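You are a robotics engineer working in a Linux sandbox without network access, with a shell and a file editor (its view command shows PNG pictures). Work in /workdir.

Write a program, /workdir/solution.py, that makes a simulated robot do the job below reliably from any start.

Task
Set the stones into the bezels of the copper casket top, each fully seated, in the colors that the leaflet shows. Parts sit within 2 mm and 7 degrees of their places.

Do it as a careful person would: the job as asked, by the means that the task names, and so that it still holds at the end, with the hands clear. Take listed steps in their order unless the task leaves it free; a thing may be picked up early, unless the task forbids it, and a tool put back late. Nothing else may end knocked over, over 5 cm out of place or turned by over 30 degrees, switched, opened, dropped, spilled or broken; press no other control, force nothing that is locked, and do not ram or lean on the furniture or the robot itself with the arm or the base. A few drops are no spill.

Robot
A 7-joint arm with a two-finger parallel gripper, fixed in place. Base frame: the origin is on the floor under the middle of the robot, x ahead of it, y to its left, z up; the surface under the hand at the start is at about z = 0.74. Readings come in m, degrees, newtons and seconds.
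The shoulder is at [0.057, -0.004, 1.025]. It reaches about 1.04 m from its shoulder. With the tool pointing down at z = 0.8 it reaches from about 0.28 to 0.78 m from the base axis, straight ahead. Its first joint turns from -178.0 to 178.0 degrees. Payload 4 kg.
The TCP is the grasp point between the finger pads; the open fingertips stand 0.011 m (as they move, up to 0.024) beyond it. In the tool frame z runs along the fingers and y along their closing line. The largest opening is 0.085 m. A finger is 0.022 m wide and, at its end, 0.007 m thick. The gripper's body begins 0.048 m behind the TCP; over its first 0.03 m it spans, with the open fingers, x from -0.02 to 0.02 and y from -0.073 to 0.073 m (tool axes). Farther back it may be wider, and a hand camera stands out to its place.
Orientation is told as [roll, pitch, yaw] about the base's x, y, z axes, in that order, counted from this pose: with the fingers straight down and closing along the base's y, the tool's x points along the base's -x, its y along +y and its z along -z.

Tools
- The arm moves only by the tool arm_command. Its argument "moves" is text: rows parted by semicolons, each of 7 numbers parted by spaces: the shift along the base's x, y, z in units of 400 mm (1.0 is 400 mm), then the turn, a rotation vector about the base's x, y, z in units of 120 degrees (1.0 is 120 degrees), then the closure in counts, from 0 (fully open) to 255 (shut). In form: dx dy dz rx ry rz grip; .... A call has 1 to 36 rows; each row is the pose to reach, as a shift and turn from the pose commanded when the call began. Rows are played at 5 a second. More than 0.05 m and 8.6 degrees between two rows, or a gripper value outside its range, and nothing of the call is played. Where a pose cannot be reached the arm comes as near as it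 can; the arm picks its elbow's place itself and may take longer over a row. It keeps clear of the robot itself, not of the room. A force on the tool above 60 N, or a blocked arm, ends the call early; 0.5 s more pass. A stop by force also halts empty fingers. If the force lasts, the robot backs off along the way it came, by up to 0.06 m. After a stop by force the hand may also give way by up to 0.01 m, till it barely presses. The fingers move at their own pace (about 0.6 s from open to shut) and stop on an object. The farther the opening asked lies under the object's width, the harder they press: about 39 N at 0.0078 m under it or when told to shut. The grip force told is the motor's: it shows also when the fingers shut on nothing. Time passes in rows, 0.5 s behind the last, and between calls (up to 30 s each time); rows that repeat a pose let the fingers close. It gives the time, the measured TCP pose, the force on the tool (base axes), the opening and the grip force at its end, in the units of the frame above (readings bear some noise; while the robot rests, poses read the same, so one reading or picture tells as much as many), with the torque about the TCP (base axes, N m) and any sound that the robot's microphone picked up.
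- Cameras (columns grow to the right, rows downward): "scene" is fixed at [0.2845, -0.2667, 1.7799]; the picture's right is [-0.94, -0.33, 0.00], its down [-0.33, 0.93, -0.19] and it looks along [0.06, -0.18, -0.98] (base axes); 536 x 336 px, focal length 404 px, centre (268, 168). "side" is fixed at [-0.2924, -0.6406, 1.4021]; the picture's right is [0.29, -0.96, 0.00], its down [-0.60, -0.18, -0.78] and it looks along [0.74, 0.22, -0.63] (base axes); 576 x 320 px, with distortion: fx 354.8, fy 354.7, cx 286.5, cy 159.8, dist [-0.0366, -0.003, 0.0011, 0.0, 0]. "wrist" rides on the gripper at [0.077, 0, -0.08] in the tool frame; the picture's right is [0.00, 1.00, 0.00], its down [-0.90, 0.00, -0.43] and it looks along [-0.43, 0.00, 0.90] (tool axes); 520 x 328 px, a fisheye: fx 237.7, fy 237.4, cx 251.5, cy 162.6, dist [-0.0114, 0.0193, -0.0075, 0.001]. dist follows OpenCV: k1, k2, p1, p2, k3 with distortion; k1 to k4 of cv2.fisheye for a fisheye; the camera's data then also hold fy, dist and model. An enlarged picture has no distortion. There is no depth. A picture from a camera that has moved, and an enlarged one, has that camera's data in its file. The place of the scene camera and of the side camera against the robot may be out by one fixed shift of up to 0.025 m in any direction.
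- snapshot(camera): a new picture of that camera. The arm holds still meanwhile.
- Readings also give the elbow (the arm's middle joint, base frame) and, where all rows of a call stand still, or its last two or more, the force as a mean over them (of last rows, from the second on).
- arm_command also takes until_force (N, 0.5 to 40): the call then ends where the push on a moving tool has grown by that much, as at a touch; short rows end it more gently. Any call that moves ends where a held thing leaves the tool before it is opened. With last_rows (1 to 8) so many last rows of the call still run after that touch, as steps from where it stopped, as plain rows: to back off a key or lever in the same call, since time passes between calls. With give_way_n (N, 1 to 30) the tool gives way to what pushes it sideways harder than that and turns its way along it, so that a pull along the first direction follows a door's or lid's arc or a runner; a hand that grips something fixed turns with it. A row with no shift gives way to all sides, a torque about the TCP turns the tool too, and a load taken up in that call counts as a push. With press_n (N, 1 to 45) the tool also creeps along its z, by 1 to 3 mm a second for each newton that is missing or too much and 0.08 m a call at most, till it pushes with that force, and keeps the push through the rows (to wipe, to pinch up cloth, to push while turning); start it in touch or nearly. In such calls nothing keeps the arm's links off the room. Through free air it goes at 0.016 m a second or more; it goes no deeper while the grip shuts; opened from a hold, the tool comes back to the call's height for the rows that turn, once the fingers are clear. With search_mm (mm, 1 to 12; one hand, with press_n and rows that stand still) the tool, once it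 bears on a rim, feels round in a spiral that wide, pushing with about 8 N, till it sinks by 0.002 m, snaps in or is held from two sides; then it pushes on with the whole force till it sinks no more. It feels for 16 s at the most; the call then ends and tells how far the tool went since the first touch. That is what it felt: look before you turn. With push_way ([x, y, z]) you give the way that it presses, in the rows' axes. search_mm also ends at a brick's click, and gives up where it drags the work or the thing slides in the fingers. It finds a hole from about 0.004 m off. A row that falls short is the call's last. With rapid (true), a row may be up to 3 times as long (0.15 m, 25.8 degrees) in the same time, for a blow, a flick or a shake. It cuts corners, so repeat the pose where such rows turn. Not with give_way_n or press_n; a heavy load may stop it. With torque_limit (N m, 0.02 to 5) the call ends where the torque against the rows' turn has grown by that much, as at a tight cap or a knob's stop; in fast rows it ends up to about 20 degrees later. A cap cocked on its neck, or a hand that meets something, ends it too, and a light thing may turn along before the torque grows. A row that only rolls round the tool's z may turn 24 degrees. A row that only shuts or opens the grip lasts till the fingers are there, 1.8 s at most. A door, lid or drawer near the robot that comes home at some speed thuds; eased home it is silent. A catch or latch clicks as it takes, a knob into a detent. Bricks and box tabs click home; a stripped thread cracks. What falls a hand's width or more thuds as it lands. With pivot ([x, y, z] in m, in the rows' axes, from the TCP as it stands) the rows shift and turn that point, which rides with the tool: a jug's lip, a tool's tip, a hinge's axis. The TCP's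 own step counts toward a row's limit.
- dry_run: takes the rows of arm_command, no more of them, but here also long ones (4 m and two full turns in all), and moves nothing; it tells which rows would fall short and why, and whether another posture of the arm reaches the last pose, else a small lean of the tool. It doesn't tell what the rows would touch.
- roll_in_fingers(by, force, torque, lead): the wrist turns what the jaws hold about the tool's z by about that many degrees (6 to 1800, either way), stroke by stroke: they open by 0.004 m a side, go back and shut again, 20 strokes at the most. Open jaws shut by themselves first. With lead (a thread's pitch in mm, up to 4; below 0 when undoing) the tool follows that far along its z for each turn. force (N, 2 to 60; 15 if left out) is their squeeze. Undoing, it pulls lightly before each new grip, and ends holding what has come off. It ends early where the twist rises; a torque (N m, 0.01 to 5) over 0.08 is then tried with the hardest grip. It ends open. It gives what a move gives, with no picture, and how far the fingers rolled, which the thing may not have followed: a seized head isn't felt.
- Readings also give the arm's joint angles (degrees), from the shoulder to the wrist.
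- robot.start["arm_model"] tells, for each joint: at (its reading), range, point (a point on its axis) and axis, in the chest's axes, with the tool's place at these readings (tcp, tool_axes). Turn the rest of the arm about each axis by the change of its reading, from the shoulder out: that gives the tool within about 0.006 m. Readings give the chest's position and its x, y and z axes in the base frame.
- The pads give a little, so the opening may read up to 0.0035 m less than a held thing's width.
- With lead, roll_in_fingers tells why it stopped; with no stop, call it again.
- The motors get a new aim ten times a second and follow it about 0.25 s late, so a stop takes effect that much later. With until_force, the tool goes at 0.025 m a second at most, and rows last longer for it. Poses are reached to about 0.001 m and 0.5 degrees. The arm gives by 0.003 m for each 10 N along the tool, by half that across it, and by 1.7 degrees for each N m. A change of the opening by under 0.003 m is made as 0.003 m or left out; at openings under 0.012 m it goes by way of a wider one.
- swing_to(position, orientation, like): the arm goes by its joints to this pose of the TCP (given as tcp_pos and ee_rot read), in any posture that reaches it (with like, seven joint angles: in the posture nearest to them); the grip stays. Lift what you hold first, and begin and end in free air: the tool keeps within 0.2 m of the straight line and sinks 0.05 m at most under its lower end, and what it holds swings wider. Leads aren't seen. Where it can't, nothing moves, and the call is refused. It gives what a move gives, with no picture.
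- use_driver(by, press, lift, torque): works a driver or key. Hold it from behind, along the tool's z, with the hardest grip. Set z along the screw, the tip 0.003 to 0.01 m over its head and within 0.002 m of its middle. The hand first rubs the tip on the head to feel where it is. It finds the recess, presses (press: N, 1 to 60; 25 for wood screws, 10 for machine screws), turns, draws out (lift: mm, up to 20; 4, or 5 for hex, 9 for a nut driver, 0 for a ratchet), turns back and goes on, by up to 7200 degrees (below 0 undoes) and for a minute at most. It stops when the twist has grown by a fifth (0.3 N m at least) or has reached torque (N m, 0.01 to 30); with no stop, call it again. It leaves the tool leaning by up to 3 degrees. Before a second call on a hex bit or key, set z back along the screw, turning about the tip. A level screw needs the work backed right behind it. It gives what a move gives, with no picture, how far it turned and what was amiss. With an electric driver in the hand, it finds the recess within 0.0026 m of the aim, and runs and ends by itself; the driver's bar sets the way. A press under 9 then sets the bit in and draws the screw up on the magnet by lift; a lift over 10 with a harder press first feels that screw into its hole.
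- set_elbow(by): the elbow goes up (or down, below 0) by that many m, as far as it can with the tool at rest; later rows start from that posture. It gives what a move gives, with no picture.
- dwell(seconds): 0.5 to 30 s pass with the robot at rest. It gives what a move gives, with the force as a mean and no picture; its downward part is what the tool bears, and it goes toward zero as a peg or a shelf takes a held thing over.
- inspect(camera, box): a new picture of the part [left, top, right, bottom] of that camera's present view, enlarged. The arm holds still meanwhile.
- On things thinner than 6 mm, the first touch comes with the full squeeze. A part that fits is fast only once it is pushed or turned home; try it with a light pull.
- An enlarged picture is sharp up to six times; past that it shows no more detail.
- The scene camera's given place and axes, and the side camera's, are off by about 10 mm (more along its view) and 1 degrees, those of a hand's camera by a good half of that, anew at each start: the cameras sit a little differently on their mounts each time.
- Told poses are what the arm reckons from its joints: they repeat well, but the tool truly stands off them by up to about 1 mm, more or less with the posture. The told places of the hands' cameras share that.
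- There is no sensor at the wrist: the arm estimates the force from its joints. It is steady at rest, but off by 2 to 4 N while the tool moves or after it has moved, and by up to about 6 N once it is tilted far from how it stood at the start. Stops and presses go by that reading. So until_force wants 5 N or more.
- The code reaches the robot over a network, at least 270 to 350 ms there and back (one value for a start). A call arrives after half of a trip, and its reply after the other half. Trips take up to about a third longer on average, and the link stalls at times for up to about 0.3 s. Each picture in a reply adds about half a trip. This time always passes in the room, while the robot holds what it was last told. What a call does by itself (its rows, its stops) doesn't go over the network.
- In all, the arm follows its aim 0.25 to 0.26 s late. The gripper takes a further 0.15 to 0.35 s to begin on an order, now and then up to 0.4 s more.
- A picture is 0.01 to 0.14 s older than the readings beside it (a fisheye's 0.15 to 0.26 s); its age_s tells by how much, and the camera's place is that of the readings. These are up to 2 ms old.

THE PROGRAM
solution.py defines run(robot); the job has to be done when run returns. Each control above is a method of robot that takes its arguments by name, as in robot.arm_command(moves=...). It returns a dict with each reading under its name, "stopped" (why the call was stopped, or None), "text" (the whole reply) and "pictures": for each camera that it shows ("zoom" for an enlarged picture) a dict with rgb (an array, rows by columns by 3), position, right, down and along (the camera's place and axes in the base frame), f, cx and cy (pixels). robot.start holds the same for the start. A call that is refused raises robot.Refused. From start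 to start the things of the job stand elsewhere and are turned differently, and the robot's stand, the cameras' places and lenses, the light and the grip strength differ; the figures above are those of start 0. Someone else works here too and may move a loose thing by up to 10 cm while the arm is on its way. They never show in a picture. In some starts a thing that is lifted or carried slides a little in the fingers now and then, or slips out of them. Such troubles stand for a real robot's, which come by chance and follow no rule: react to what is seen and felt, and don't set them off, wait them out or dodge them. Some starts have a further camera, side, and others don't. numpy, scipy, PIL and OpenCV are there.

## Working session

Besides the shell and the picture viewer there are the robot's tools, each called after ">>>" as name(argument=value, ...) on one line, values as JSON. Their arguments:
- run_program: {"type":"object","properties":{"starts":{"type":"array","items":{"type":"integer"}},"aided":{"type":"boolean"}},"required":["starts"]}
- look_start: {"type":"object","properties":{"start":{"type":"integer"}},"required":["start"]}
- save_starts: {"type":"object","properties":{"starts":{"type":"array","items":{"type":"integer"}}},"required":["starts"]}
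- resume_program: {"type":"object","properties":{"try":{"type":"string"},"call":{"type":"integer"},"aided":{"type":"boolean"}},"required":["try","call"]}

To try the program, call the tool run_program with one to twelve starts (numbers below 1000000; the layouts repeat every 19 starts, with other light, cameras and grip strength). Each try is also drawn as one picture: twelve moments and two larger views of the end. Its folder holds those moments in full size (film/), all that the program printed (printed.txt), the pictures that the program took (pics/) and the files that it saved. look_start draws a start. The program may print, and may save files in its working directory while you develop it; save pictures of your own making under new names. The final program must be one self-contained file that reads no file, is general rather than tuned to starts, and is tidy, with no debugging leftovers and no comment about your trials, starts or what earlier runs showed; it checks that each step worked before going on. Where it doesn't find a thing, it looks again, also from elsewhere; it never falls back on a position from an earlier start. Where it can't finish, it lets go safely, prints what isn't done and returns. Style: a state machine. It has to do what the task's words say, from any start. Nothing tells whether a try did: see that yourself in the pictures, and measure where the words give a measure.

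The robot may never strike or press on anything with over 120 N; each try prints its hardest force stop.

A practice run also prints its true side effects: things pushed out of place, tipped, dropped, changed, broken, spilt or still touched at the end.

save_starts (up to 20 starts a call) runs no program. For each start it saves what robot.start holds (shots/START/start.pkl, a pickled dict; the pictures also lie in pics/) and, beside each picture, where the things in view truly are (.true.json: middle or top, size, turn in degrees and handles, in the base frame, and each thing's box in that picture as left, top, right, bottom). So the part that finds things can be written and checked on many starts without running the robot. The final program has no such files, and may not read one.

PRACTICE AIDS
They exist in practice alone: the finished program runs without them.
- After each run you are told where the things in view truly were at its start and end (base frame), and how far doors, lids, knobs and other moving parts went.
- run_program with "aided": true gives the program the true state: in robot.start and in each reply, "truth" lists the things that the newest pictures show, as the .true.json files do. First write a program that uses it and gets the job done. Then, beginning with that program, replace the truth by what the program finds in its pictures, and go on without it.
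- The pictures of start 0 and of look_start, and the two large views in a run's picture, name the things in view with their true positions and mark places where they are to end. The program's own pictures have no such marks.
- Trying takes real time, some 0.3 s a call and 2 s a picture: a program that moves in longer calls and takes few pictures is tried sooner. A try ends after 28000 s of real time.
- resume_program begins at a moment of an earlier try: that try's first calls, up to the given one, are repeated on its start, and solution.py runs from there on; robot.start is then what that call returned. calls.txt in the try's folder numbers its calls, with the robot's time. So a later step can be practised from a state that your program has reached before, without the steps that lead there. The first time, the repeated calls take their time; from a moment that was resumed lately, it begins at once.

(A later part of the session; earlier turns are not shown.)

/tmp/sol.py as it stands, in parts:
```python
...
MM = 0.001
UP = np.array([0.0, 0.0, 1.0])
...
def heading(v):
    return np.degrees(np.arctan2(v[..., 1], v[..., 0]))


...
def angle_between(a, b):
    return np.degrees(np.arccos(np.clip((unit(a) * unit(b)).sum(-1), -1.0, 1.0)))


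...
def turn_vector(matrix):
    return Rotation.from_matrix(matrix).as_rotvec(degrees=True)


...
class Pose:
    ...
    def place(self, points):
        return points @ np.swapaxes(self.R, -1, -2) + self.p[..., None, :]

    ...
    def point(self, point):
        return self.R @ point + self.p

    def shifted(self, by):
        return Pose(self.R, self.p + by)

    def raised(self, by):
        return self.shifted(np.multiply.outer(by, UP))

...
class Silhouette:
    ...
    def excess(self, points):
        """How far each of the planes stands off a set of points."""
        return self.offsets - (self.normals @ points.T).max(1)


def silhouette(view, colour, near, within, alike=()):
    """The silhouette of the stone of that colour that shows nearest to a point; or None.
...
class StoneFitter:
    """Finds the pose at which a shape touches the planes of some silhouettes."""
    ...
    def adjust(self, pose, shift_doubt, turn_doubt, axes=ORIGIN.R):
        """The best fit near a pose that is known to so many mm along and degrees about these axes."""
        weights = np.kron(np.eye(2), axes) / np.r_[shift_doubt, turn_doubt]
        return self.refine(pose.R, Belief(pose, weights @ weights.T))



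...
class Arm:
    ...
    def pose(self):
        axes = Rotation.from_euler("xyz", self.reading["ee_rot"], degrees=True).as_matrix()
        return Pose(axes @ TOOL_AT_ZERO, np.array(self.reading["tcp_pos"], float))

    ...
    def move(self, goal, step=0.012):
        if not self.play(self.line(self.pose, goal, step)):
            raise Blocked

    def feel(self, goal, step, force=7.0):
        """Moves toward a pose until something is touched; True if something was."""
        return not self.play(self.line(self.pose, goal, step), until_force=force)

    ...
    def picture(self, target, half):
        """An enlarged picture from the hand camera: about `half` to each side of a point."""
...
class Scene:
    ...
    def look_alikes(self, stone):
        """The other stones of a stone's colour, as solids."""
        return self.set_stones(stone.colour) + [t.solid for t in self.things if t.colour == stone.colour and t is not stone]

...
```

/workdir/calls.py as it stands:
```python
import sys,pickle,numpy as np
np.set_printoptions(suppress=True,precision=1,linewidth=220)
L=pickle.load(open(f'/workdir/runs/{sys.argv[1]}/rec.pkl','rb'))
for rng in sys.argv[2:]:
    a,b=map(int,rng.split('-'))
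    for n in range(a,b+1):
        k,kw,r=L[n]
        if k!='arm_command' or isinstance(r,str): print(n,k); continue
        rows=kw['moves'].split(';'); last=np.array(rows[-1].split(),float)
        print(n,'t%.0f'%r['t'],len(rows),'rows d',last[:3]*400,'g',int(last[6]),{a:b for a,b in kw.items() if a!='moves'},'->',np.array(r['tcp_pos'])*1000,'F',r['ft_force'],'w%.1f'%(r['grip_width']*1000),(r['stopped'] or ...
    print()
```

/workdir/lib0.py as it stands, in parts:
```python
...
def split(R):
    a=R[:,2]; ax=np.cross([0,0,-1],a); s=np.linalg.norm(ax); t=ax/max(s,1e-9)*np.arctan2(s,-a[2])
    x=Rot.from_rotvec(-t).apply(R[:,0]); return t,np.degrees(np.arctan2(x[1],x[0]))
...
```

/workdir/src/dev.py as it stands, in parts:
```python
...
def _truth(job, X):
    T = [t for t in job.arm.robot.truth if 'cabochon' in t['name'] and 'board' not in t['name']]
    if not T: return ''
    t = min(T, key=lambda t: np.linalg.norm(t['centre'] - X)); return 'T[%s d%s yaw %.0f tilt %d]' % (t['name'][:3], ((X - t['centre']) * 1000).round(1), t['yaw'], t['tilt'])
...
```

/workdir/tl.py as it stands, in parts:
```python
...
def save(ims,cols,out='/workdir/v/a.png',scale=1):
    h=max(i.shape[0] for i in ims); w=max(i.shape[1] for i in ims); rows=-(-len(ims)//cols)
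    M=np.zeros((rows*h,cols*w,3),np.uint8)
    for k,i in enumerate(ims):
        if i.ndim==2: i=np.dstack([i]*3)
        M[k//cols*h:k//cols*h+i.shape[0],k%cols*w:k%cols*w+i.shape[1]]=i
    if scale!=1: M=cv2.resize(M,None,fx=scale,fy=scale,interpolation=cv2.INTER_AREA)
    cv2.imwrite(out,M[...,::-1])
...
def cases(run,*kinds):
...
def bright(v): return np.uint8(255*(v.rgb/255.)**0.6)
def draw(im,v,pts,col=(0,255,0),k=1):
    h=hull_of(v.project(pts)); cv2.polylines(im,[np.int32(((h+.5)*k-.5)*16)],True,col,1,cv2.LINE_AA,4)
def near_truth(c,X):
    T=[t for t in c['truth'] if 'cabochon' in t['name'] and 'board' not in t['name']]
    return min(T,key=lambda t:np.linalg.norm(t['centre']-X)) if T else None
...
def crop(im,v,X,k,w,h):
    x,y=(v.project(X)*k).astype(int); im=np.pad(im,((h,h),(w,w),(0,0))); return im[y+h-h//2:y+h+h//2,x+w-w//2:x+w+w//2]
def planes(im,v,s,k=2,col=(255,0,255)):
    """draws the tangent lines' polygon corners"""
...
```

```bash
cd /workdir && cat > t19.py <<'E'
from tl import *
# all aim cases: truth tilt / z offset against the fit's signals
for run in sys.argv[1:]:
    for c,j,v in cases(run,'aim'):
        if c['pic']['f']<0: continue
        a,sc,sh=j.arm,j.scene,j.shape; ex=a.pose@j.held
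        T=near_truth(c,ex.p)
        if T is None: continue
        s=silhouette(v,j.stone.colour,ex.point(sh.middle),0.015,sc.look_alikes(j.stone))
        if s is None: print(run,c['n'],'none'); continue
        d=a.pose.R.T@(T['centre']-ex.point(sh.middle))*1000
        F=StoneFitter(sh,[s]); f0=F.adjust(ex,(0.55,0.3,0.1),(0.1,0.2,0.5),a.pose.R); f1=F.adjust(ex,(3,0.3,4),(0.1,10,0.5),a.pose.R)
        dd=lambda f:(a.pose.R.T@(f.pose.point(sh.middle)-ex.point(sh.middle))*1000).round(1)
        print(run[4:],c['n'],j.stone.colour[:3],'true',d.round(1),'tilt %d/%.0f'%(T['tilt'],angle_between(ex.R[:,2],UP)),'out %.2f'%(1000*np.percentile(s.excess(ex.place(sh.vertices)),85)),'| f0 %.2f'%f0.cost,dd(f0),'| f1 %.2f'%f1.cost,dd(f1),'%.0f'%(a.pose.R.T@turn_vector(f1.pose.R@ex.R.T))[1], '<<<' if abs(d[2])>1.8 or T['tilt']>3 else '')
E
python3 t19.py 015_start13 015_start31 015_start35 015_start37 016_start21 016_start22 016_start23 016_start27 016_start33 016_start36 > v/t19.txt; wc -l v/t19.txt; grep '<<<' v/t19.txt; echo; grep -v '<<<' v/t19.txt | awk 'NR%3==0'
```

```text
145 v/t19.txt
start35 64 pur true [-0.8 -0.2  2.2] tilt 1/0 out 0.44 | f0 0.38 [ 0.1  0.3 -0. ] | f1 0.38 [ 0.3  0.3 -0.3] 0 <<<
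start35 111 pur true [-0.3  0.1  2.1] tilt 0/0 out 0.56 | f0 0.45 [0.5 0.2 0. ] | f1 0.42 [ 1.   0.2 -0.4] 1 <<<
start35 248 gre true [-0.3  0.3  2. ] tilt 1/0 out 0.67 | f0 0.98 [0.3 0.2 0.1] | f1 0.63 [-2.2  0.3  4.5] -7 <<<
start21 346 red true [ 0.7 -0.9  1.9] tilt 0/0 out 1.08 | f0 0.46 [ 1.  -0.5  0.1] | f1 0.18 [-0.5 -0.5  2.5] 3 <<<
start23 648 gre true [0.4 0.3 2. ] tilt 2/0 out 0.65 | f0 2.50 [ 0.6 -0.1  0. ] | f1 1.43 [-3.9  0.5 11.2] 11 <<<
start23 686 gre true [0.1 0.8 2.1] tilt 2/0 out 0.38 | f0 1.70 [-0.2  0.4  0.2] | f1 0.75 [-1.4  0.6  2.7] 0 <<<
start23 691 gre true [ 0.3 -0.3  2.1] tilt 1/0 out 0.69 | f0 1.44 [0.2 0.2 0.2] | f1 0.79 [-1.2  0.3  3.4] -2 <<<
start36 111 pur true [-0.5  0.2  5.8] tilt 21/0 out 1.74 | f0 1.67 [ 1.2 -0.3  0.2] | f1 0.17 [-0.2  0.   6.3] -21 <<<
start36 116 pur true [-0.5  0.6  3.3] tilt 7/0 out 1.25 | f0 0.73 [1.1 0.2 0. ] | f1 0.36 [0.6 0.4 3.2] -16 <<<

start13 79 pur true [-0.9  0.8  1.2] tilt 0/0 out 0.63 | f0 0.22 [-0.7  0.  -0. ] | f1 0.20 [-0.7  0.  -0.4] 1 
start13 344 pur true [-0.6 -0.5  1.5] tilt 0/0 out 0.53 | f0 0.42 [-0.  -0.4 -0. ] | f1 0.34 [ 0.7 -0.4 -1.3] 2 
start13 397 gre true [-1.2 -0.2  1. ] tilt 1/0 out -0.68 | f0 2.81 [-1.6 -0.8  0. ] | f1 2.93 [ 1.5 -0.4 -2.1] 22 
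start13 504 red true [ 0.3 -0.2  1.1] tilt 0/0 out 0.71 | f0 0.75 [ 0.4 -0.7  0. ] | f1 0.54 [ 0.3 -0.7  1. ] -4 
015_start13 583 none
start31 93 pur true [-1.3 -0.6  1. ] tilt 0/0 out 0.36 | f0 0.33 [-0.2 -0.2 -0. ] | f1 0.26 [-0.8 -0.1  0.8] -2 
start31 204 pur true [-0.8  0.8  0.5] tilt 0/0 out 1.27 | f0 0.60 [-1.   0.2 -0.1] | f1 0.45 [-0.6  0.1 -1.4] 1 
start31 245 gre true [ 1.2 -0.3  0.3] tilt 1/0 out 0.97 | f0 3.26 [ 0.8 -0.2  0. ] | f1 2.22 [ 1.2 -0.2  1.8] 18 
start31 309 red true [0.2 0.  0.7] tilt 1/0 out 0.38 | f0 0.16 [ 0.1  0.4 -0. ] | f1 0.16 [0.1 0.4 0. ] 0 
start31 448 red true [0.1 0.7 0.2] tilt 1/0 out 0.31 | f0 0.48 [-0.5  0.7  0. ] | f1 0.39 [-1.1  0.7  0.9] -2 
start35 165 pur true [-1.1  0.4  1.2] tilt 1/0 out 0.26 | f0 0.87 [-0.1  0.3  0.1] | f1 0.41 [ 0.3  0.3 -0.3] 4 
start35 230 gre true [-1.6  0.1  1. ] tilt 1/0 out 0.39 | f0 0.83 [-0.8  0.1  0. ] | f1 0.71 [-1.8  0.2  1.7] -4 
start35 302 blu true [-0.4  1.1  0.7] tilt 1/0 out 0.32 | f0 1.15 [-0.2  1.   0.1] | f1 0.88 [-1.4  1.   2.1] -3 
start37 41 yel true [ 0.5 -0.6  0.5] tilt 0/0 out 0.22 | f0 1.03 [ 0.1 -0.1 -0. ] | f1 0.96 [ 0.5 -0.1 -0.5] -3 
start37 168 pur true [ 1.6 -0.1 -0.8] tilt 1/0 out 0.74 | f0 1.33 [ 0.7 -0.2 -0.1] | f1 0.71 [ 2.1 -0.1 -3.4] 3 
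start37 272 gre true [ 0.7 -0.2  0.4] tilt 0/0 out 0.30 | f0 3.22 [ 0.1 -0.4  0. ] | f1 2.28 [-1.3  0.1  6. ] 16 
start37 324 gre true [ 0.3 -0.8  0.9] tilt 1/0 out 0.52 | f0 1.13 [-1.2 -0.   0.1] | f1 0.82 [-3.4 -0.1  4. ] -6 
start37 359 blu true [0.8 0.4 0.6] tilt 0/0 out 0.58 | f0 2.04 [-0.2 -0.1 -0. ] | f1 1.34 [ 1.8  0.2 -2.7] -2 
start37 382 red true [0.8 0.4 0.6] tilt 0/0 out 0.39 | f0 0.66 [0.3 0.  0. ] | f1 0.46 [ 0.4 -0.   0.5] -6 
start37 407 blu true [0.7 0.  0.9] tilt 1/0 out 0.28 | f0 1.50 [ 0.3 -0.1 -0. ] | f1 1.27 [ 1.5 -0.1 -1.8] -5 
start21 64 pur true [-0.8  1.   0.1] tilt 1/0 out 1.20 | f0 0.42 [-0.8  0.4 -0.1] | f1 0.24 [-0.2  0.4 -1.6] 1 
start21 137 pur true [0.3 0.3 0.5] tilt 0/0 out 0.47 | f0 0.47 [-0.3  0.1 -0. ] | f1 0.35 [-1.2  0.1  1.2] -2 
start21 189 gre true [ 1.7 -0.1  0.4] tilt 1/0 out 0.30 | f0 2.66 [ 0.2 -0.2  0. ] | f1 2.06 [-2.8  0.3  6.6] 10 
start21 286 red true [ 1.   0.  -0.3] tilt 0/0 out 0.33 | f0 0.68 [ 0.3 -0.2  0. ] | f1 0.68 [ 0.5 -0.2 -0. ] -2 
start22 60 yel true [ 0.1  0.  -0. ] tilt 1/0 out 0.96 | f0 1.36 [-0.6 -0.1 -0.1] | f1 1.17 [-0.4 -0.1 -0.8] -2 
start22 193 pur true [ 0.5 -0.   0.8] tilt 0/0 out 0.60 | f0 0.26 [-0.5 -0.1 -0. ] | f1 0.21 [-0.1 -0.1 -1. ] 2 
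start22 449 gre true [0.3 0.8 0.2] tilt 0/0 out 0.04 | f0 3.27 [-0.1  0.2  0. ] | f1 2.33 [0.6 0.6 1.6] 15 
start22 734 blu true [ 0.5  1.1 -0. ] tilt 0/0 out 0.56 | f0 1.84 [-0.3 -0.  -0. ] | f1 2.14 [-1.1 -0.3  0.6] -2 
start22 812 red true [ 0.3 -0.1  1. ] tilt 0/0 out -0.07 | f0 1.65 [-0.4 -0.5  0. ] | f1 1.06 [-0.6 -0.3  0.8] -4 
start23 271 pur true [ 1.8 -0.4  0.7] tilt 1/0 out 1.08 | f0 0.20 [0.9 0.3 0. ] | f1 0.16 [1.  0.3 0.4] 0 
start23 643 gre true [-0.3 -0.1  1.7] tilt 3/0 out 0.79 | f0 1.43 [0.4 0.1 0.2] | f1 0.49 [-0.6  0.2  2.9] -0 
start23 968 blu true [0.2 0.6 0.2] tilt 0/0 out 0.63 | f0 0.45 [ 0.5  0.1 -0. ] | f1 0.31 [ 1.3  0.1 -0.8] -3 
start27 237 pur true [-0.7 -0.2 -0.9] tilt 2/0 out 1.86 | f0 1.63 [-0.7  0.1 -0.2] | f1 0.47 [-0.2  0.1 -2.3] -2 
start27 369 pur true [ 1.8 -0.2 -0. ] tilt 1/0 out 0.94 | f0 0.39 [ 0.8  0.3 -0. ] | f1 0.33 [ 1.4  0.3 -1. ] 2 
start27 639 blu true [-0.   0.2 -0.5] tilt 1/0 out 0.74 | f0 0.77 [-0.5  0.2 -0. ] | f1 0.61 [ 0.3  0.3 -1.3] -5 
start27 739 blu true [ 0.4 -0.9 -0.6] tilt 0/0 out 0.39 | f0 0.99 [ 0.2 -0.1  0.1] | f1 0.27 [-0.5 -0.1  1.9] -3 
start33 84 pur true [-0.6 -0.   0.4] tilt 0/0 out 0.38 | f0 0.51 [-0.2 -0.  -0. ] | f1 0.45 [ 0.1 -0.  -0.8] 1 
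start33 188 pur true [-1.  -0.7  0.9] tilt 1/0 out 1.22 | f0 0.45 [-1.   0.1 -0.1] | f1 0.31 [-1.   0.1 -0.8] -0 
start33 240 gre true [0.9 0.3 0.5] tilt 1/0 out -0.05 | f0 3.52 [-0.2 -0.   0. ] | f1 2.65 [-2.6  0.7  6.7] 19 
start33 352 red true [ 0.7 -1.   0. ] tilt 0/0 out 0.22 | f0 0.33 [ 0.2 -0.4 -0. ] | f1 0.28 [ 0.6 -0.4 -0.3] -5 
start36 60 yel true [0.8 0.5 1.3] tilt 0/0 out 0.78 | f0 0.49 [0.7 0.1 0. ] | f1 0.46 [0.7 0.1 0.4] 1 
start36 142 pur true [ 0.5 -0.4 -0.5] tilt 0/0 out 1.05 | f0 0.46 [ 0.7 -0.4 -0. ] | f1 0.40 [ 0.8 -0.4 -0.1] -1 
start36 197 gre true [ 1.3 -0.1 -0. ] tilt 1/0 out 0.91 | f0 2.49 [ 0.8 -0.1  0. ] | f1 2.17 [-4.9  0.4 12.5] 8 
start36 269 gre true [-1.3  0.4  0.7] tilt 1/0 out 0.82 | f0 1.05 [-1.3  0.   0. ] | f1 0.94 [-1.7  0.   0.4] 1 
start36 326 red true [ 0.7 -0.1 -0.5] tilt 0/0 out 0.08 | f0 0.58 [-0.  -0.4  0. ] | f1 0.56 [-0.4 -0.3  0.6] -1 
```

```bash
cd /workdir && cat > t20.py <<'E'
exec(open('tl.py').read())
ims=[]
for spec in sys.argv[1:]:
    run,ns=spec.split(':'); ns=list(map(int,ns.split(',')))
    for c,j,v in cases(run):
        if c['n'] not in ns: continue
        a,sc,sh=j.arm,j.scene,j.shape; ex=a.pose@j.held if a.holding else j.stone_pose; X=ex.point(sh.middle) if c['kind']!='look' else j.stone.centre
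        s=silhouette(v,j.stone.colour,X,0.015,sc.look_alikes(j.stone))
        k=2; im=cv2.resize(bright(v),None,fx=k,fy=k)
        if c['kind']!='look': draw(im,v,ex.place(sh.vertices),(0,255,255),k)
        if s: planes(im,v,s,k,(255,0,0))
        if s and c['kind']!='look': e=s.excess(ex.place(sh.vertices))*1000; print(run,c['n'],c['kind'],'excess %.1f..%.1f'%(e.min(),e.max()))
        ims.append(crop(im,v,X,k,440,440))
save(ims,4)
E
python3 calls.py 016_start33 389-394 401-405 | cut -c1-150; python3 t20.py 016_start33:393,405
```

```text
389 inspect
390 dry_run
391 dry_run
392 t694 17 rows d [ 89.8 -74.4  -0.2] g 177 {} -> [ 770.3 -142.5  803.2] F [-1.6, 0.6, -2.6] w26.0  J [-5.8, 71.3, 33.0, 31.0, -35.9, 79.5, 64.1]
393 inspect
394 dry_run

401 inspect
402 dry_run
403 dry_run
404 t711 12 rows d [  9.6 -39.2 -27.3] g 177 {} -> [ 771.  -141.9  801. ] F [0.1, 0.7, -0.7] w26.0 
405 inspect

016_start33 393 approach excess -3.8..2.5
016_start33 405 approach excess -3.7..2.4
```

View /workdir/v/a.png

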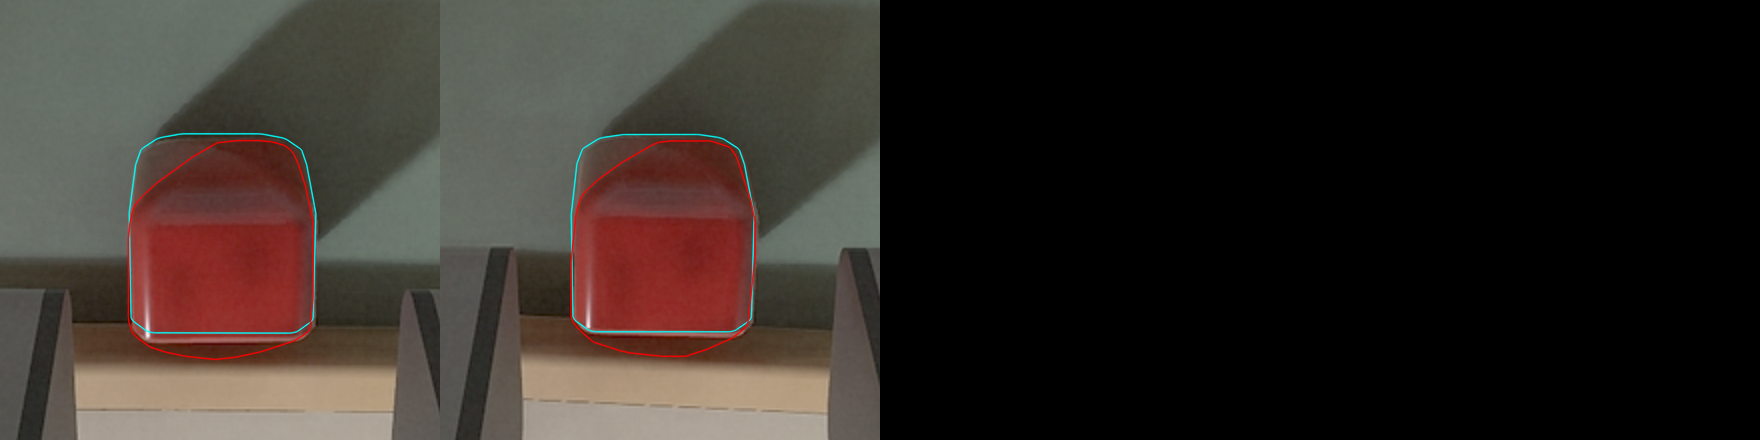

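```bash
cd /workdir && python3 calls.py 016_start22 357-371 425-440| cut -c1-190; grep -h -A8 -E "PUT -?[0-9]+,-?(50|25)/" runs/*/log.txt | grep -E "PUT -?[0-9]+,-?(50|25)/|look>plan" | cut -c1-130 | head -70
```

```text
357 dry_run
358 t620 12 rows d [-25.9 -11.2 -23.9] g 180 {} -> [ 160.  -516.1  805.4] F [-0.2, 0.2, 2.0] w24.4 
359 inspect
360 t622 1 rows d [ 0.   1.6 -9.3] g 180 {} -> [ 160.5 -513.8  796. ] F [0.0, 0.2, 1.0] w24.4 
361 t624 5 rows d [ -2.6   2.1 -24.7] g 180 {'until_force': 7.0} -> [ 158.  -511.8  772. ] F [0.0, -0.6, 0.5] w24.4 
362 t626 2 rows d [0. 0. 0.] g 255 {} -> [ 158.  -511.8  771.8] F [0.0, -0.7, 0.5] w16.4 
363 t630 16 rows d [43.5 95.2 26.7] g 255 {} -> [ 201.2 -416.8  798. ] F [-3.8, 0.2, -1.3] w16.4  J [-110.4, 55.1, -15.6, 98.2, -38.5, 57.9, 53.2]
364 inspect
365 t632 5 rows d [  0.3   0.2 -16.5] g 255 {'until_force': 8.0} -> [ 201.5 -416.9  781.8] F [-2.4, -0.4, -0.4] w16.4 
366 t635 12 rows d [ -0.    0.3 -17.3] g 255 {'until_force': 6.0} -> [ 202.2 -416.1  766.4] F [-3.7, 0.3, 4.7] w16.4 
367 t637 2 rows d [0. 0. 0.] g 194 {} -> [ 202.3 -416.   767.1] F [-1.4, 0.8, 0.9] w20.4 
368 t639 6 rows d [-20.9  -5.    6.8] g 194 {} -> [ 180.5 -421.1  771.2] F [-2.1, 0.1, -2.0] w20.4 
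369 t640 3 rows d [ 0.  0. 25.] g 194 {} -> [ 180.9 -421.2  796.7] F [-3.2, -0.1, -1.7] w20.4 
370 t644 11 rows d [10.5 76.7 60.8] g 75 {} -> [ 191.7 -344.8  857.4] F [-0.5, 0.3, 1.0] w60.5 
371 inspect

425 dry_run
426 t735 5 rows d [-31.6  10.6 -21.5] g 180 {} -> [ 317.9 -298.7  808.1] F [-0.6, 0.1, 0.1] w25.6 
427 inspect
428 t736 1 rows d [  0.8   0.2 -10.3] g 180 {} -> [ 319.4 -298.   797.8] F [0.5, -0.6, 0.7] w25.6 
429 t738 6 rows d [ -0.7  -0.3 -25. ] g 180 {'until_force': 7.0} -> [ 317.9 -298.2  772.7] F [-0.1, -0.4, 0.9] w25.6 
430 t740 2 rows d [0. 0. 0.] g 255 {} -> [ 317.9 -298.2  772.8] F [-0.1, -0.5, 0.8] w16.8 
431 t744 16 rows d [-77.9 -91.7  25.7] g 255 {} -> [ 240.3 -390.3  798.7] F [-3.4, -1.2, -0.4] w16.8  J [-98.3, 60.7, -17.3, 81.7, -21.8, 75.1, 52.6]
432 inspect
433 t746 5 rows d [ -0.3   0.4 -17.2] g 255 {'until_force': 8.0} -> [ 240.2 -390.1  781.1] F [-2.9, -1.5, 0.0] w16.8 
434 t750 12 rows d [ -0.2   0.2 -16.6] g 255 {'until_force': 6.0} -> [ 240.  -389.5  766.8] F [-3.3, -0.3, 4.9] w16.8 
435 t751 2 rows d [-0.5  0.4  2.6] g 193 {} -> [ 239.9 -389.2  768. ] F [-2.1, -0.2, 1.8] w20.4 
436 t753 6 rows d [-15.2 -15.2   4.5] g 193 {} -> [ 223.6 -404.4  771.3] F [-2.6, 0.2, -0.8] w20.4 
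437 t755 3 rows d [ 0.  0. 25.] g 193 {} -> [ 224.7 -404.3  796.8] F [-2.6, 0.2, -1.1] w20.4 
438 t758 11 rows d [-33.3  66.4  60.7] g 75 {} -> [ 190.3 -338.2  857.7] F [0.0, 0.7, 1.0] w60.5 
439 inspect
440 t760 3 rows d [ 83.7 -63.4 -28.3] g 75 {} -> [ 275.  -400.9  828.9] F [-0.1, 0.5, 0.8] w60.5 

112 193 plan>approach c16.4 w17 firm 1 pick -8,-2/-54 -> PUT 0,50/-73 tilt 40 drop 7.1 
125 226 look>plan tilt 91 yaw 33.3 [ 220.4 -305.7  750. ] T[pur d[0.4 0.3 1. ] yaw 33 tilt 90] fit(0.55,1.06)
130 226 plan>approach c16.1 w17 firm 1 pick 7,-1/-84 -> PUT 0,50/-97 tilt 40 drop 6.9 
136 243 look>plan tilt 0 yaw -106.2 [ 745.  -254.6  758.5] T[pur d[1.  0.4 1.5] yaw -106 tilt 0] fit(0.33,1.09)
163 275 plan>approach c16.2 w17 firm 1 pick 7,-2/-85 -> PUT 0,50/-83 tilt 40 drop 7.0 
169 293 look>plan tilt 0 yaw -55.7 [ 288.9 -715.4  758.1] T[pur d[ 0.9 -0.4  1.1] yaw -56 tilt 0] fit(0.36,1.09)
188 314 plan>approach c16.3 w17 firm 1 pick -0,1/95 -> PUT -0,-50/83 tilt 40 drop 6.5 
195 330 look>plan tilt 0 yaw 46.1 [ 691.7 -279.2  758.1] T[gre d[-0.3 -0.2  1.1] yaw 46 tilt 0] fit(0.58,2.09)
280 456 plan>approach c16.7 w17 firm 1 pick 0,2/95 -> PUT -0,-50/-85 tilt 40 drop 6.5 
296 493 look>plan tilt 0 yaw 175.3 [  11.3 -585.8  749.1] T[pur d[-0.7 -0.8  1.1] yaw 176 tilt 0] fit(0.44,0.97)
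139 233 plan>approach c16.5 w17 firm 1 pick 8,-0/1 -> PUT -0,50/-99 tilt 40 drop 7.1 
153 265 look>plan tilt 0 yaw -83.4 [421.4 -40.9 749.6] T[pur d[0.4 0.1 1.6] yaw -84 tilt 0] fit(0.31,1.58)
125 215 plan>approach c16.4 w17 firm 1 pick 7,2/-7 -> PUT 0,50/-104 tilt 40 drop 7.2 
138 247 look>plan tilt 92 yaw -124.6 [ 349.1 -174.1  749.7] T[pur d[ 0.1 -0.1  0.7] yaw -125 tilt 90] fit(0.74,1.20)
143 247 plan>approach c16.4 w17 firm 1 pick 7,2/86 -> PUT 0,-50/93 tilt 40 drop 7.1 
156 282 look>plan tilt 0 yaw -72.8 [400.   73.  748.6] T[pur d[ 0.  -1.   0.6] yaw -73 tilt 0] fit(0.47,1.36)
229 409 plan>approach c16.2 w17 firm 1 pick -7,0/-98 -> PUT -0,-50/105 tilt 40 drop 7.0 
243 445 look>plan tilt 0 yaw 71.1 [ 365.6 -176.9  748.6] T[pur d[-0.4  0.1  0.6] yaw 71 tilt 0] fit(0.51,0.82)
168 280 plan>approach c16.7 w17 firm 1 pick -7,1/-88 -> PUT -0,-50/52 tilt 40 drop 7.2 
181 313 look>plan tilt 0 yaw -173.5 [ 214.2 -351.5  748.9] T[pur d[0.2 0.5 0.9] yaw -173 tilt 0] fit(0.35,1.57)
357 615 plan>approach c16.3 w17 firm 1 pick 7,1/20 -> PUT -0,-50/-4 tilt 40 drop 7.2 
370 646 look>plan tilt 91 yaw 92.0 [ 228.7 -411.8  749.8] T[gre d[0.7 0.2 0.8] yaw 91 tilt 90] fit(0.45,1.18)
374 646 plan>approach c16.4 w17 firm 1 pick 8,1/-20 -> PUT 0,-50/-4 tilt 40 drop 7.2 
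387 674 look>plan tilt 90 yaw 105.1 [ 297.3 -306.7  749.7] T[gre d[0.3 0.3 0.7] yaw 105 tilt 90] fit(0.39,1.11)
391 674 plan>approach c16.5 w17 firm 1 pick -7,0/-23 -> PUT -0,-50/-20 tilt 40 drop 7.2 
404 702 look>plan tilt 90 yaw 102.7 [ 226.9 -375.   749.9] T[gre d[-0.1  0.   0.9] yaw 102 tilt 90] fit(0.28,1.26)
408 702 plan>approach c16.4 w17 firm 1 pick -8,0/-11 -> PUT -0,-50/36 tilt 40 drop 7.2 
421 731 look>plan tilt 90 yaw 172.5 [ 318.8 -298.   749.6] T[gre d[-0.2  1.   0.6] yaw 172 tilt 90] fit(0.24,1.40)
425 731 plan>approach c16.7 w17 firm 1 pick -0,-0/42 -> PUT -0,-50/20 tilt 40 drop 6.6 
438 760 look>plan tilt 0 yaw 129.7 [ 247.1 -383.1  748.9] T[gre d[ 0.1 -0.1  0.9] yaw 129 tilt 0] fit(0.45,0.94)
493 854 plan>approach c17.7 w17 firm 1 pick -22,-0/-68 -> PUT -15,50/-62 tilt 40 drop 6.7 
510 886 look>plan tilt 0 yaw 47.8 [ 286.5 -291.4  748.3] T[pur d[-0.5 -0.4  0.3] yaw 47 tilt 0] fit(0.82,1.38)
```

```bash
cd /workdir && cat mkres.py x2.py build.sh ed.py
```

```text
"""python3 mkres.py RUN CALL EXPFILE : solution.py = dev build + state restored at CALL + experiment(job)"""
import sys,pickle,base64,zlib,glob,numpy as np
run,n,exp=sys.argv[1],int(sys.argv[2]),sys.argv[3]
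start,C=pickle.load(open(f'/workdir/cases/{run}.pkl','rb'))
c=dict([c for c in C if c['n']<=n][-1]); c.pop('pic'); c.pop('truth')
w=dict(start['pictures']['wrist']); w['rgb']=np.zeros_like(w['rgb'])
s={k:v for k,v in start.items() if k not in('pictures','truth')}; s['pictures']={'wrist':w}
blob=base64.b64encode(zlib.compress(pickle.dumps((s,c),protocol=4))).decode()
src=''.join(open(f).read() for f in sorted(glob.glob('src/p[0-9]_*.py')))+open('src/dev.py').read()
src+='''
import base64 as _b, zlib as _z
def _run(rec):
    s,c=_pickle.loads(_z.decompress(_b.b64decode(%r)))
    now=rec.start; rec.start=s; j=Job(rec); a,sc=j.arm,j.scene
    a.reading=now if 'tcp_pos' in now else c['reading']; a.commanded=a.pose; a.opening=a.width; a.mount=Pose(*c['mount']); sc.casket=Pose(*c['casket']); j.table_felt=True
    for b,(col,f) in zip(sc.bezels,c['bez']): b.colour,b.filled=col,f
    sc.boards,sc.leaflet=c['boards'],c['leaflet']; sc.things=[Thing(*t) for t in c['things']]; sc.spots,sc.spot_room=c['spots']; sc.top=c.get('top',np.float32([[-2e3,-2e3],[2e3,-2e3],[2e3,2e3],[-2e3,2e3]]))
    j.stone=sc.things[c['stone']] if c['stone'] is not None else None
    j.shape={'yellow':ROUND,'purple':TEARDROP,'green':LEAF,'red':SQUARE,'blue':SQUARE}.get(c['colour'])
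    global _LIMIT; _LIMIT=1e9
    experiment(j)
'''%blob+open(exp).read()
open('solution.py','w').write(src); compile(src,'s','exec'); print('state at',c['n'],c['kind'],c['colour'])

def relook(j):
    a,sc=j.arm,j.scene
    for _ in range(4):
        nxt=j.look()
        if nxt==j.plan: return True
        j.overlook(a.azimuth(j.stone.centre), a.radius(j.stone.centre)); sc.observe(a.picture(j.stone.centre,0.2))
        j.stone=min([t for t in sc.things if t.colour==j.stone.colour],key=lambda t:np.linalg.norm(t.centre-j.stone.centre))
    return False
def corners(w): return np.vstack([box_points(x,y,z,99) for x,y,z,_ in finger_boxes(w,w)[::3]])
def take(j,axis,pitch,w,point,depth,tipdown=False):
    a,sc,P=j.arm,j.scene,j.stone_pose; y=P.R@axis; z=unit(-UP-y*(-UP@y)); Rs=[]
    for s in (1,-1):
        Rs.append(np.c_[np.cross(s*y,z),s*y,z]@turn([0,-pitch,0]))
    Rs=[R if (R[2,0]>0)==(pitch<0) or pitch==0 else R@turn([0,2*pitch,0]) for R in Rs]
    R=min(Rs,key=lambda R:a.strain(Pose(R,P.p))+abs(a.spin(Pose(R,P.p)))/300)
    G=Pose(R,P.point(point)).backed(tip_reach(w)-depth)
    lack=sc.table+0.001-G.place(corners(w))[:,2].min()
    if lack>0: G=G.raised(lack)
    if not j.travel(G.backed(0.03),w+PLAY): return None
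    a.move(G,0.005); a.grip(0.0); j.held=a.pose.inverse()@P; a.holding=True
    return 'w %.1f lack %.1f'%(a.width*1000,lack*1000)
def put(j,pitch,roll,opening,spot,away,back=0.001,radial=0):
    a,sc=j.arm,j.scene
    Rs=yaw(np.arange(0.,360,15))@turn([roll,0,0])@tool_axes(0.,pitch)
    ax=(Rs@j.held.R)[:,:,0]
    c=[a.strain(Pose(R,spot).backed(0.02))+abs(a.spin(Pose(R,spot)))/300+(radial and angle_between(x*[1,1,0],-level(a.azimuth(spot)))/60) for R,x in zip(Rs,ax)]; R=Rs[np.argmin(c)]
    G=Pose(R,spot-R@j.held.point(j.shape.middle))
    zf=G.place(corners(a.width))[:,2].min(); zs=(G@j.held).place(j.shape.vertices)[:,2].min()
    G=G.raised(sc.table-min(zf,zs)); S=(G@j.held).R; tilt=angle_between(S[:,2],UP)
    assert j.travel(G.raised(0.02)); hit=a.feel(G.raised(-0.006),1.5*MM,6.0); dz=a.pose.p[2]-G.p[2]
    if back: a.move(a.pose.raised(back))
    a.grip(a.width+opening); t1=a.picture(spot,0.05); s1=_truth(j,spot)[-9:]
    if away:
        way=unit(-S[:,2]*[1,1,0]); a.move(a.pose.shifted(way*0.03+UP*0.003),0.004)
    else: a.move(a.pose.backed(0.025),0.004)
    a.move(a.pose.raised(0.04)); a.picture(spot,0.05)
    j.stone.centre=spot*1; j.stone.outline=spot+0.022*level(np.arange(0.,360,30)); j.stone.doubt=0.02
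    return 'tilt %.0f down@%.0f hang %.1f touch %d dz %.1f open:%s end:%s'%(tilt,heading(-S[2]),(zs-zf)*1000,hit,dz*1000,s1,_truth(j,spot)[5:])
def experiment(j):
    a,sc=j.arm,j.scene
    ok=[s for s,r in zip(sc.spots,sc.spot_room) if r>0.09 and all(np.linalg.norm(s-t.centre)>0.1 for t in sc.things if t is not j.stone)]
    spot=min(ok,key=lambda s:abs(a.radius(s)-0.6)+0.2*np.linalg.norm(s-j.stone.centre)).copy(); spot[2]=sc.table+0.0085
    todo=list(TRIALS); moves=0
    for _ in range(3*len(todo)+3):
        if not todo or not relook(j): break
        P=j.stone_pose; tilt=angle_between(P.R[:,2],UP); mid=np.array([0.005*(j.shape is TEARDROP),0,0.0085]); s=None
        if tilt<20 or tilt>160:
            s=take(j,np.array([0,1.,0]),-50,2*j.shape.half[1],mid,0.004)
            if s: _say('LAY from %.0f'%tilt,s,put(j,38,0,0.016,spot,False))
        elif abs(tilt-90)<15:
            pitch,depth,pitch2,roll,opening,away,back=todo[0]
            s=take(j,UP,pitch,0.017,j.shape.middle,depth*MM)
            if s: _say('ROLL from %.0f'%tilt,todo.pop(0),s,put(j,pitch2,roll*np.sign(j.held.R[1,2])*-1,opening*MM,spot,away,back*MM,1))
        if not s:
            moves+=1; assert moves<6
            s=take(j,P.R.T@unit(np.cross(UP,P.R[:,0])),0,0.023,j.shape.middle,0.007)
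            _say('MOVE from %.0f'%tilt,s,put(j,0,0,0.016,spot,False,radial=1))
#!/bin/bash
# build.sh exp FILE | dev | final
case $1 in
 exp) cat src/p1_basics.py src/p2_vision.py src/p3_arm.py expbase.py $2 src/dev.py > solution.py;;
 dev) cat src/p[0-9]_*.py src/dev.py > solution.py;;
 final) cat src/p[0-9]_*.py > solution.py;;
esac
python3 -m py_compile solution.py
def sub(f,a,b):
    f={'B':'src/p1_basics.py','V':'src/p2_vision.py','A':'src/p3_arm.py','S':'src/p4_scene.py','P':'src/p5_plan.py','J':'src/p6_job.py','D':'src/dev.py'}.get(f,f)
    s=open(f).read(); assert s.count(a)==1,(f,a,s.count(a)); open(f,'w').write(s.replace(a,b))
```

```bash
cd /workdir && python3 - <<'E'
s=open('x2.py').read()
s='''
TRIALS=[(0,1,0,50,4,1,0),(0,1,0,50,4,1,0),(0,2.5,0,50,4,1,0),(0,1,0,50,4,1,1.5),(0,0,0,50,4,1,0),(0,1,0,50,8,1,0),(0,4,0,50,4,1,0),(0,1,0,50,3,1,0)]
'''+s
s=s.replace("hit=a.feel(G.raised(-0.006),1.5*MM,6.0); dz=a.pose.p[2]-G.p[2]","hit=a.feel(G.raised(-0.009),1.5*MM,6.0); dz=a.pose.p[2]-G.p[2]; a.picture(spot,0.05); s0=_truth(j,spot)[5:]")
s=s.replace("s1=_truth(j,spot)[-9:]","s1=_truth(j,spot)[5:]")
s=s.replace("a.move(a.pose.shifted(way*0.03+UP*0.003),0.004)","a.move(a.pose.shifted(way*0.006+UP*0.0012),0.004); a.picture(spot,0.05); s1+=' 6mm:'+_truth(j,spot)[5:]; a.move(a.pose.shifted(way*0.016+UP*0.003),0.004); a.picture(spot,0.05); s1+=' 22mm:'+_truth(j,spot)[5:]")
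s=s.replace("open:%s end:%s'%(tilt,heading(-S[2]),(zs-zf)*1000,hit,dz*1000,s1,","\\n   held:%s open:%s end:%s'%(tilt,heading(-S[2]),(zs-zf)*1000,hit,dz*1000,s0,s1,")
open('x3.py','w').write(s)
E
python3 calls.py 016_start22 352-357 | cut -c1-100; python3 mkres.py 016_start22 356 x3.py
```

```text
352 t610 3 rows d [ 0.  0. 25.] g 87 {} -> [ 179.2 -497.5  806.2] F [2.0, 0.3, 2.0] w56.5 
353 t613 9 rows d [-103.3  -32.2   51.3] g 75 {} -> [  76.7 -529.7  856.5] F [0.5, 0.9, 0.4] w60.5 
354 inspect
355 t615 3 rows d [110.8  25.3 -27.1] g 75 {} -> [ 186.2 -504.1  829.9] F [0.6, 0.6, 1.0] w60.5 
356 inspect
357 dry_run

state at 356 look green
```

>>> resume_program(try="016_start22", call=356, aided=true)

```text
start 22: the program ran to its end; ended at 1009 s after 235 calls; force stops 0; side effects: none; picture: runs/017_start22/film.png
truly, at the start (base frame, m): copper casket top middle [0.421, -0.487, 0.753], turned -135.0 degrees; yellow round cabochon middle [0.547, -0.337, 0.753], turned 100.0 degrees; purple teardrop cabochon middle [0.666, -0.369, 0.757], turned -104.0 degrees; purple teardrop cabochon middle [0.328, -0.642, 0.757], turned -127.0 degrees; purple teardrop cabochon middle [0.493, -0.221, 0.748], turned -175.0 degrees; purple teardrop cabochon middle [0.236, -0.625, 0.757], turned 129.0 degrees; purple teardrop cabochon middle [0.144, -0.517, 0.748], turned -114.0 degrees; green leaf cabochon middle [0.123, -0.716, 0.754], turned 11.0 degrees; green leaf cabochon middle [0.559, -0.093, 0.748], turned -17.0 degrees; green leaf cabochon middle [0.642, -0.214, 0.757], turned -21.0 degrees; green leaf cabochon middle [0.23, -0.718, 0.757], turned 180.0 degrees; red square cabochon middle [0.754, -0.32, 0.757], turned -49.0 degrees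; blue square cabochon middle [0.52, -0.128, 0.748], turned -163.0 degrees; red square cabochon middle [0.191, -0.758, 0.757], turned -111.0 degrees; blue square cabochon middle [0.603, -0.29, 0.757], turned 173.0 degrees; black square cabochon middle [0.256, -0.595, 0.757], turned -26.0 degrees
truly, at the end (base frame, m): copper casket top middle [0.421, -0.487, 0.753], turned -135.0 degrees; yellow round cabochon middle [0.421, -0.488, 0.769], turned -3.0 degrees; purple teardrop cabochon middle [0.415, -0.444, 0.769], turned 98.0 degrees; purple teardrop cabochon middle [0.461, -0.469, 0.769], turned 28.0 degrees; purple teardrop cabochon middle [0.379, -0.481, 0.769], turned 171.0 degrees; purple teardrop cabochon middle [0.402, -0.527, 0.769], turned -118.0 degrees; purple teardrop cabochon middle [0.453, -0.52, 0.769], turned -45.0 degrees; green leaf cabochon middle [0.07, -0.554, 0.748], turned -83.0 degrees; green leaf cabochon middle [0.559, -0.093, 0.748], turned -17.0 degrees; green leaf cabochon middle [0.642, -0.214, 0.757], turned -21.0 degrees; green leaf cabochon middle [0.23, -0.718, 0.757], turned 180.0 degrees; red square cabochon middle [0.754, -0.32, 0.757], turned -49.0 degrees; blue square cabochon middle [0.52, -0.128, 0.748], turned -163.0 degrees; red square cabochon middle [0.191, -0.758, 0.757], turned -111.0 degrees; blue square cabochon middle [0.603, -0.29, 0.757], turned 173.0 degrees; black square cabochon middle [0.258, -0.591, 0.757], turned -30.0 degrees
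```

```bash
cd /workdir && grep -E "ROLL|held:|LAY|MOVE|Error|EXC" runs/017_start22/log.txt | cut -c1-330
```

```text
ROLL from 91 (0, 1, 0, 50, 4, 1, 0) w 16.8 lack -6.9 tilt 40 down@-82 hang 1.2 touch 1 dz -0.9 
   held: d[-0.4  0.7 -3.1] yaw 84 tilt 39] open: d[-0.4  0.7 -3.1] yaw 84 tilt 41] 6mm: d[ 3.6  0.7 -2.1] yaw 82 tilt 27] 22mm: d[7.6 0.7 0.9] yaw 82 tilt 0] end: d[7.6 0.7 0.9] yaw 82 tilt 0]
LAY from 0 w 18.1 lack 3.5 tilt 88 down@180 hang -10.7 touch 1 dz -0.0 
   held: d[  0.6  -0.3 -11.1] yaw 136 tilt 88] open: d[ 1.6  6.7 -9.1] yaw -119 tilt 90] end: d[ 9.6 23.7 -0.1] yaw -119 tilt 90]
ROLL from 93 (0, 1, 0, 50, 4, 1, 0) w 16.8 lack -6.6 tilt 39 down@-81 hang 1.2 touch 1 dz -0.9 
   held: d[-0.4 -0.3 -2.1] yaw -96 tilt 36] open: d[-1.4 -0.3 -3.1] yaw -96 tilt 39] 6mm: d[ 2.6 -0.3 -2.1] yaw -98 tilt 26] 22mm: d[ 6.6 -0.3  0.9] yaw -97 tilt 0] end: d[ 6.6 -0.3  0.9] yaw -97 tilt 0]
LAY from 0 w 18.1 lack 3.5 tilt 88 down@-180 hang -10.6 touch 1 dz 0.3 
   held: d[  0.6  -0.3 -11.1] yaw -52 tilt 89] open: d[ -3.4  -6.3 -10.1] yaw -120 tilt 90] end: d[-16.4 -24.3  -0.1] yaw -120 tilt 90]
ROLL from 90 (0, 2.5, 0, 50, 4, 1, 0) w 16.4 lack -5.6 tilt 40 down@-98 hang 0.9 touch 1 dz -1.1 
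   held: d[-0.4 -0.3 -3.1] yaw -83 tilt 39] open: d[-9.4 -0.3 -0.1] yaw -89 tilt 90] 6mm: d[-9.4 -0.3 -0.1] yaw -89 tilt 90] 22mm: d[-9.4 -0.3 -0.1] yaw -89 tilt 90] end: d[-9.4 -0.3 -0.1] yaw -89 tilt 90]
ROLL from 91 (0, 1, 0, 50, 4, 1, 1.5) w 16.8 lack -7.2 tilt 40 down@-98 hang 1.3 touch 1 dz -1.2 
   held: d[-0.4 -0.3 -3.1] yaw -84 tilt 39] open: d[-9.4 -0.3 -0.1] yaw -90 tilt 90] 6mm: d[-9.4 -0.3 -0.1] yaw -90 tilt 90] 22mm: d[-9.4 -0.3 -0.1] yaw -90 tilt 90] end: d[-9.4 -0.3 -0.1] yaw -90 tilt 90]
ROLL from 91 (0, 0, 0, 50, 4, 1, 0) w 16.8 lack -8.2 tilt 40 down@-97 hang 0.1 touch 1 dz 0.1 
   held: d[-0.4  0.7 -3.1] yaw -85 tilt 40] open: d[ 0.6  0.7 -2.1] yaw -84 tilt 37] 6mm: d[ 4.6  0.7 -2.1] yaw -83 tilt 23] 22mm: d[8.6 0.7 0.9] yaw -83 tilt 0] end: d[8.6 0.7 0.9] yaw -83 tilt 0]
LAY from 0 w 18.1 lack 3.5 tilt 88 down@180 hang -10.6 touch 1 dz 0.1 
   held: d[ -0.4  -0.3 -11.1] yaw -39 tilt 88] open: d[-5.4 -4.3 -9.1] yaw -120 tilt 90] end: d[-15.4 -16.3  -0.1] yaw -124 tilt 90]
ROLL from 90 (0, 1, 0, 50, 8, 1, 0) w 16.8 lack -7.2 tilt 40 down@-98 hang 0.4 touch 1 dz -0.9 
   held: d[-0.4  0.7 -3.1] yaw -84 tilt 41] open: d[ 0.6  0.7 -3.1] yaw -84 tilt 38] 6mm: d[ 3.6  0.7 -2.1] yaw -83 tilt 25] 22mm: d[7.6 0.7 0.9] yaw -84 tilt 0] end: d[7.6 0.7 0.9] yaw -84 tilt 0]
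LAY from 0 w 18.1 lack 3.5 tilt 88 down@-180 hang -10.6 touch 1 dz -0.1 
   held: d[  0.6   0.7 -11.1] yaw -60 tilt 89] open: d[ -4.4  -4.3 -10.1] yaw -124 tilt 91] end: d[-17.4 -21.3  -0.1] yaw -123 tilt 90]
ROLL from 91 (0, 4, 0, 50, 4, 1, 0) w 16.4 lack -4.3 tilt 40 down@-97 hang 2.3 touch 1 dz -1.3 
   held: d[-0.4 -0.3 -4.1] yaw -84 tilt 39] open: d[-7.4 -0.3 -0.1] yaw -89 tilt 90] 6mm: d[-7.4 -0.3 -0.1] yaw -89 tilt 90] 22mm: d[-7.4 -0.3 -0.1] yaw -89 tilt 90] end: d[-7.4 -0.3 -0.1] yaw -89 tilt 90]
ROLL from 91 (0, 1, 0, 50, 3, 1, 0) w 16.8 lack -7.2 tilt 40 down@-97 hang 0.8 touch 1 dz -0.5 
   held: d[-0.4  1.7 -3.1] yaw -85 tilt 39] open: d[-0.4  1.7 -2.1] yaw -84 tilt 37] 6mm: d[ 3.6  1.7 -2.1] yaw -83 tilt 25] 22mm: d[7.6 1.7 0.9] yaw -83 tilt 0] end: d[7.6 1.7 0.9] yaw -83 tilt 0]
```

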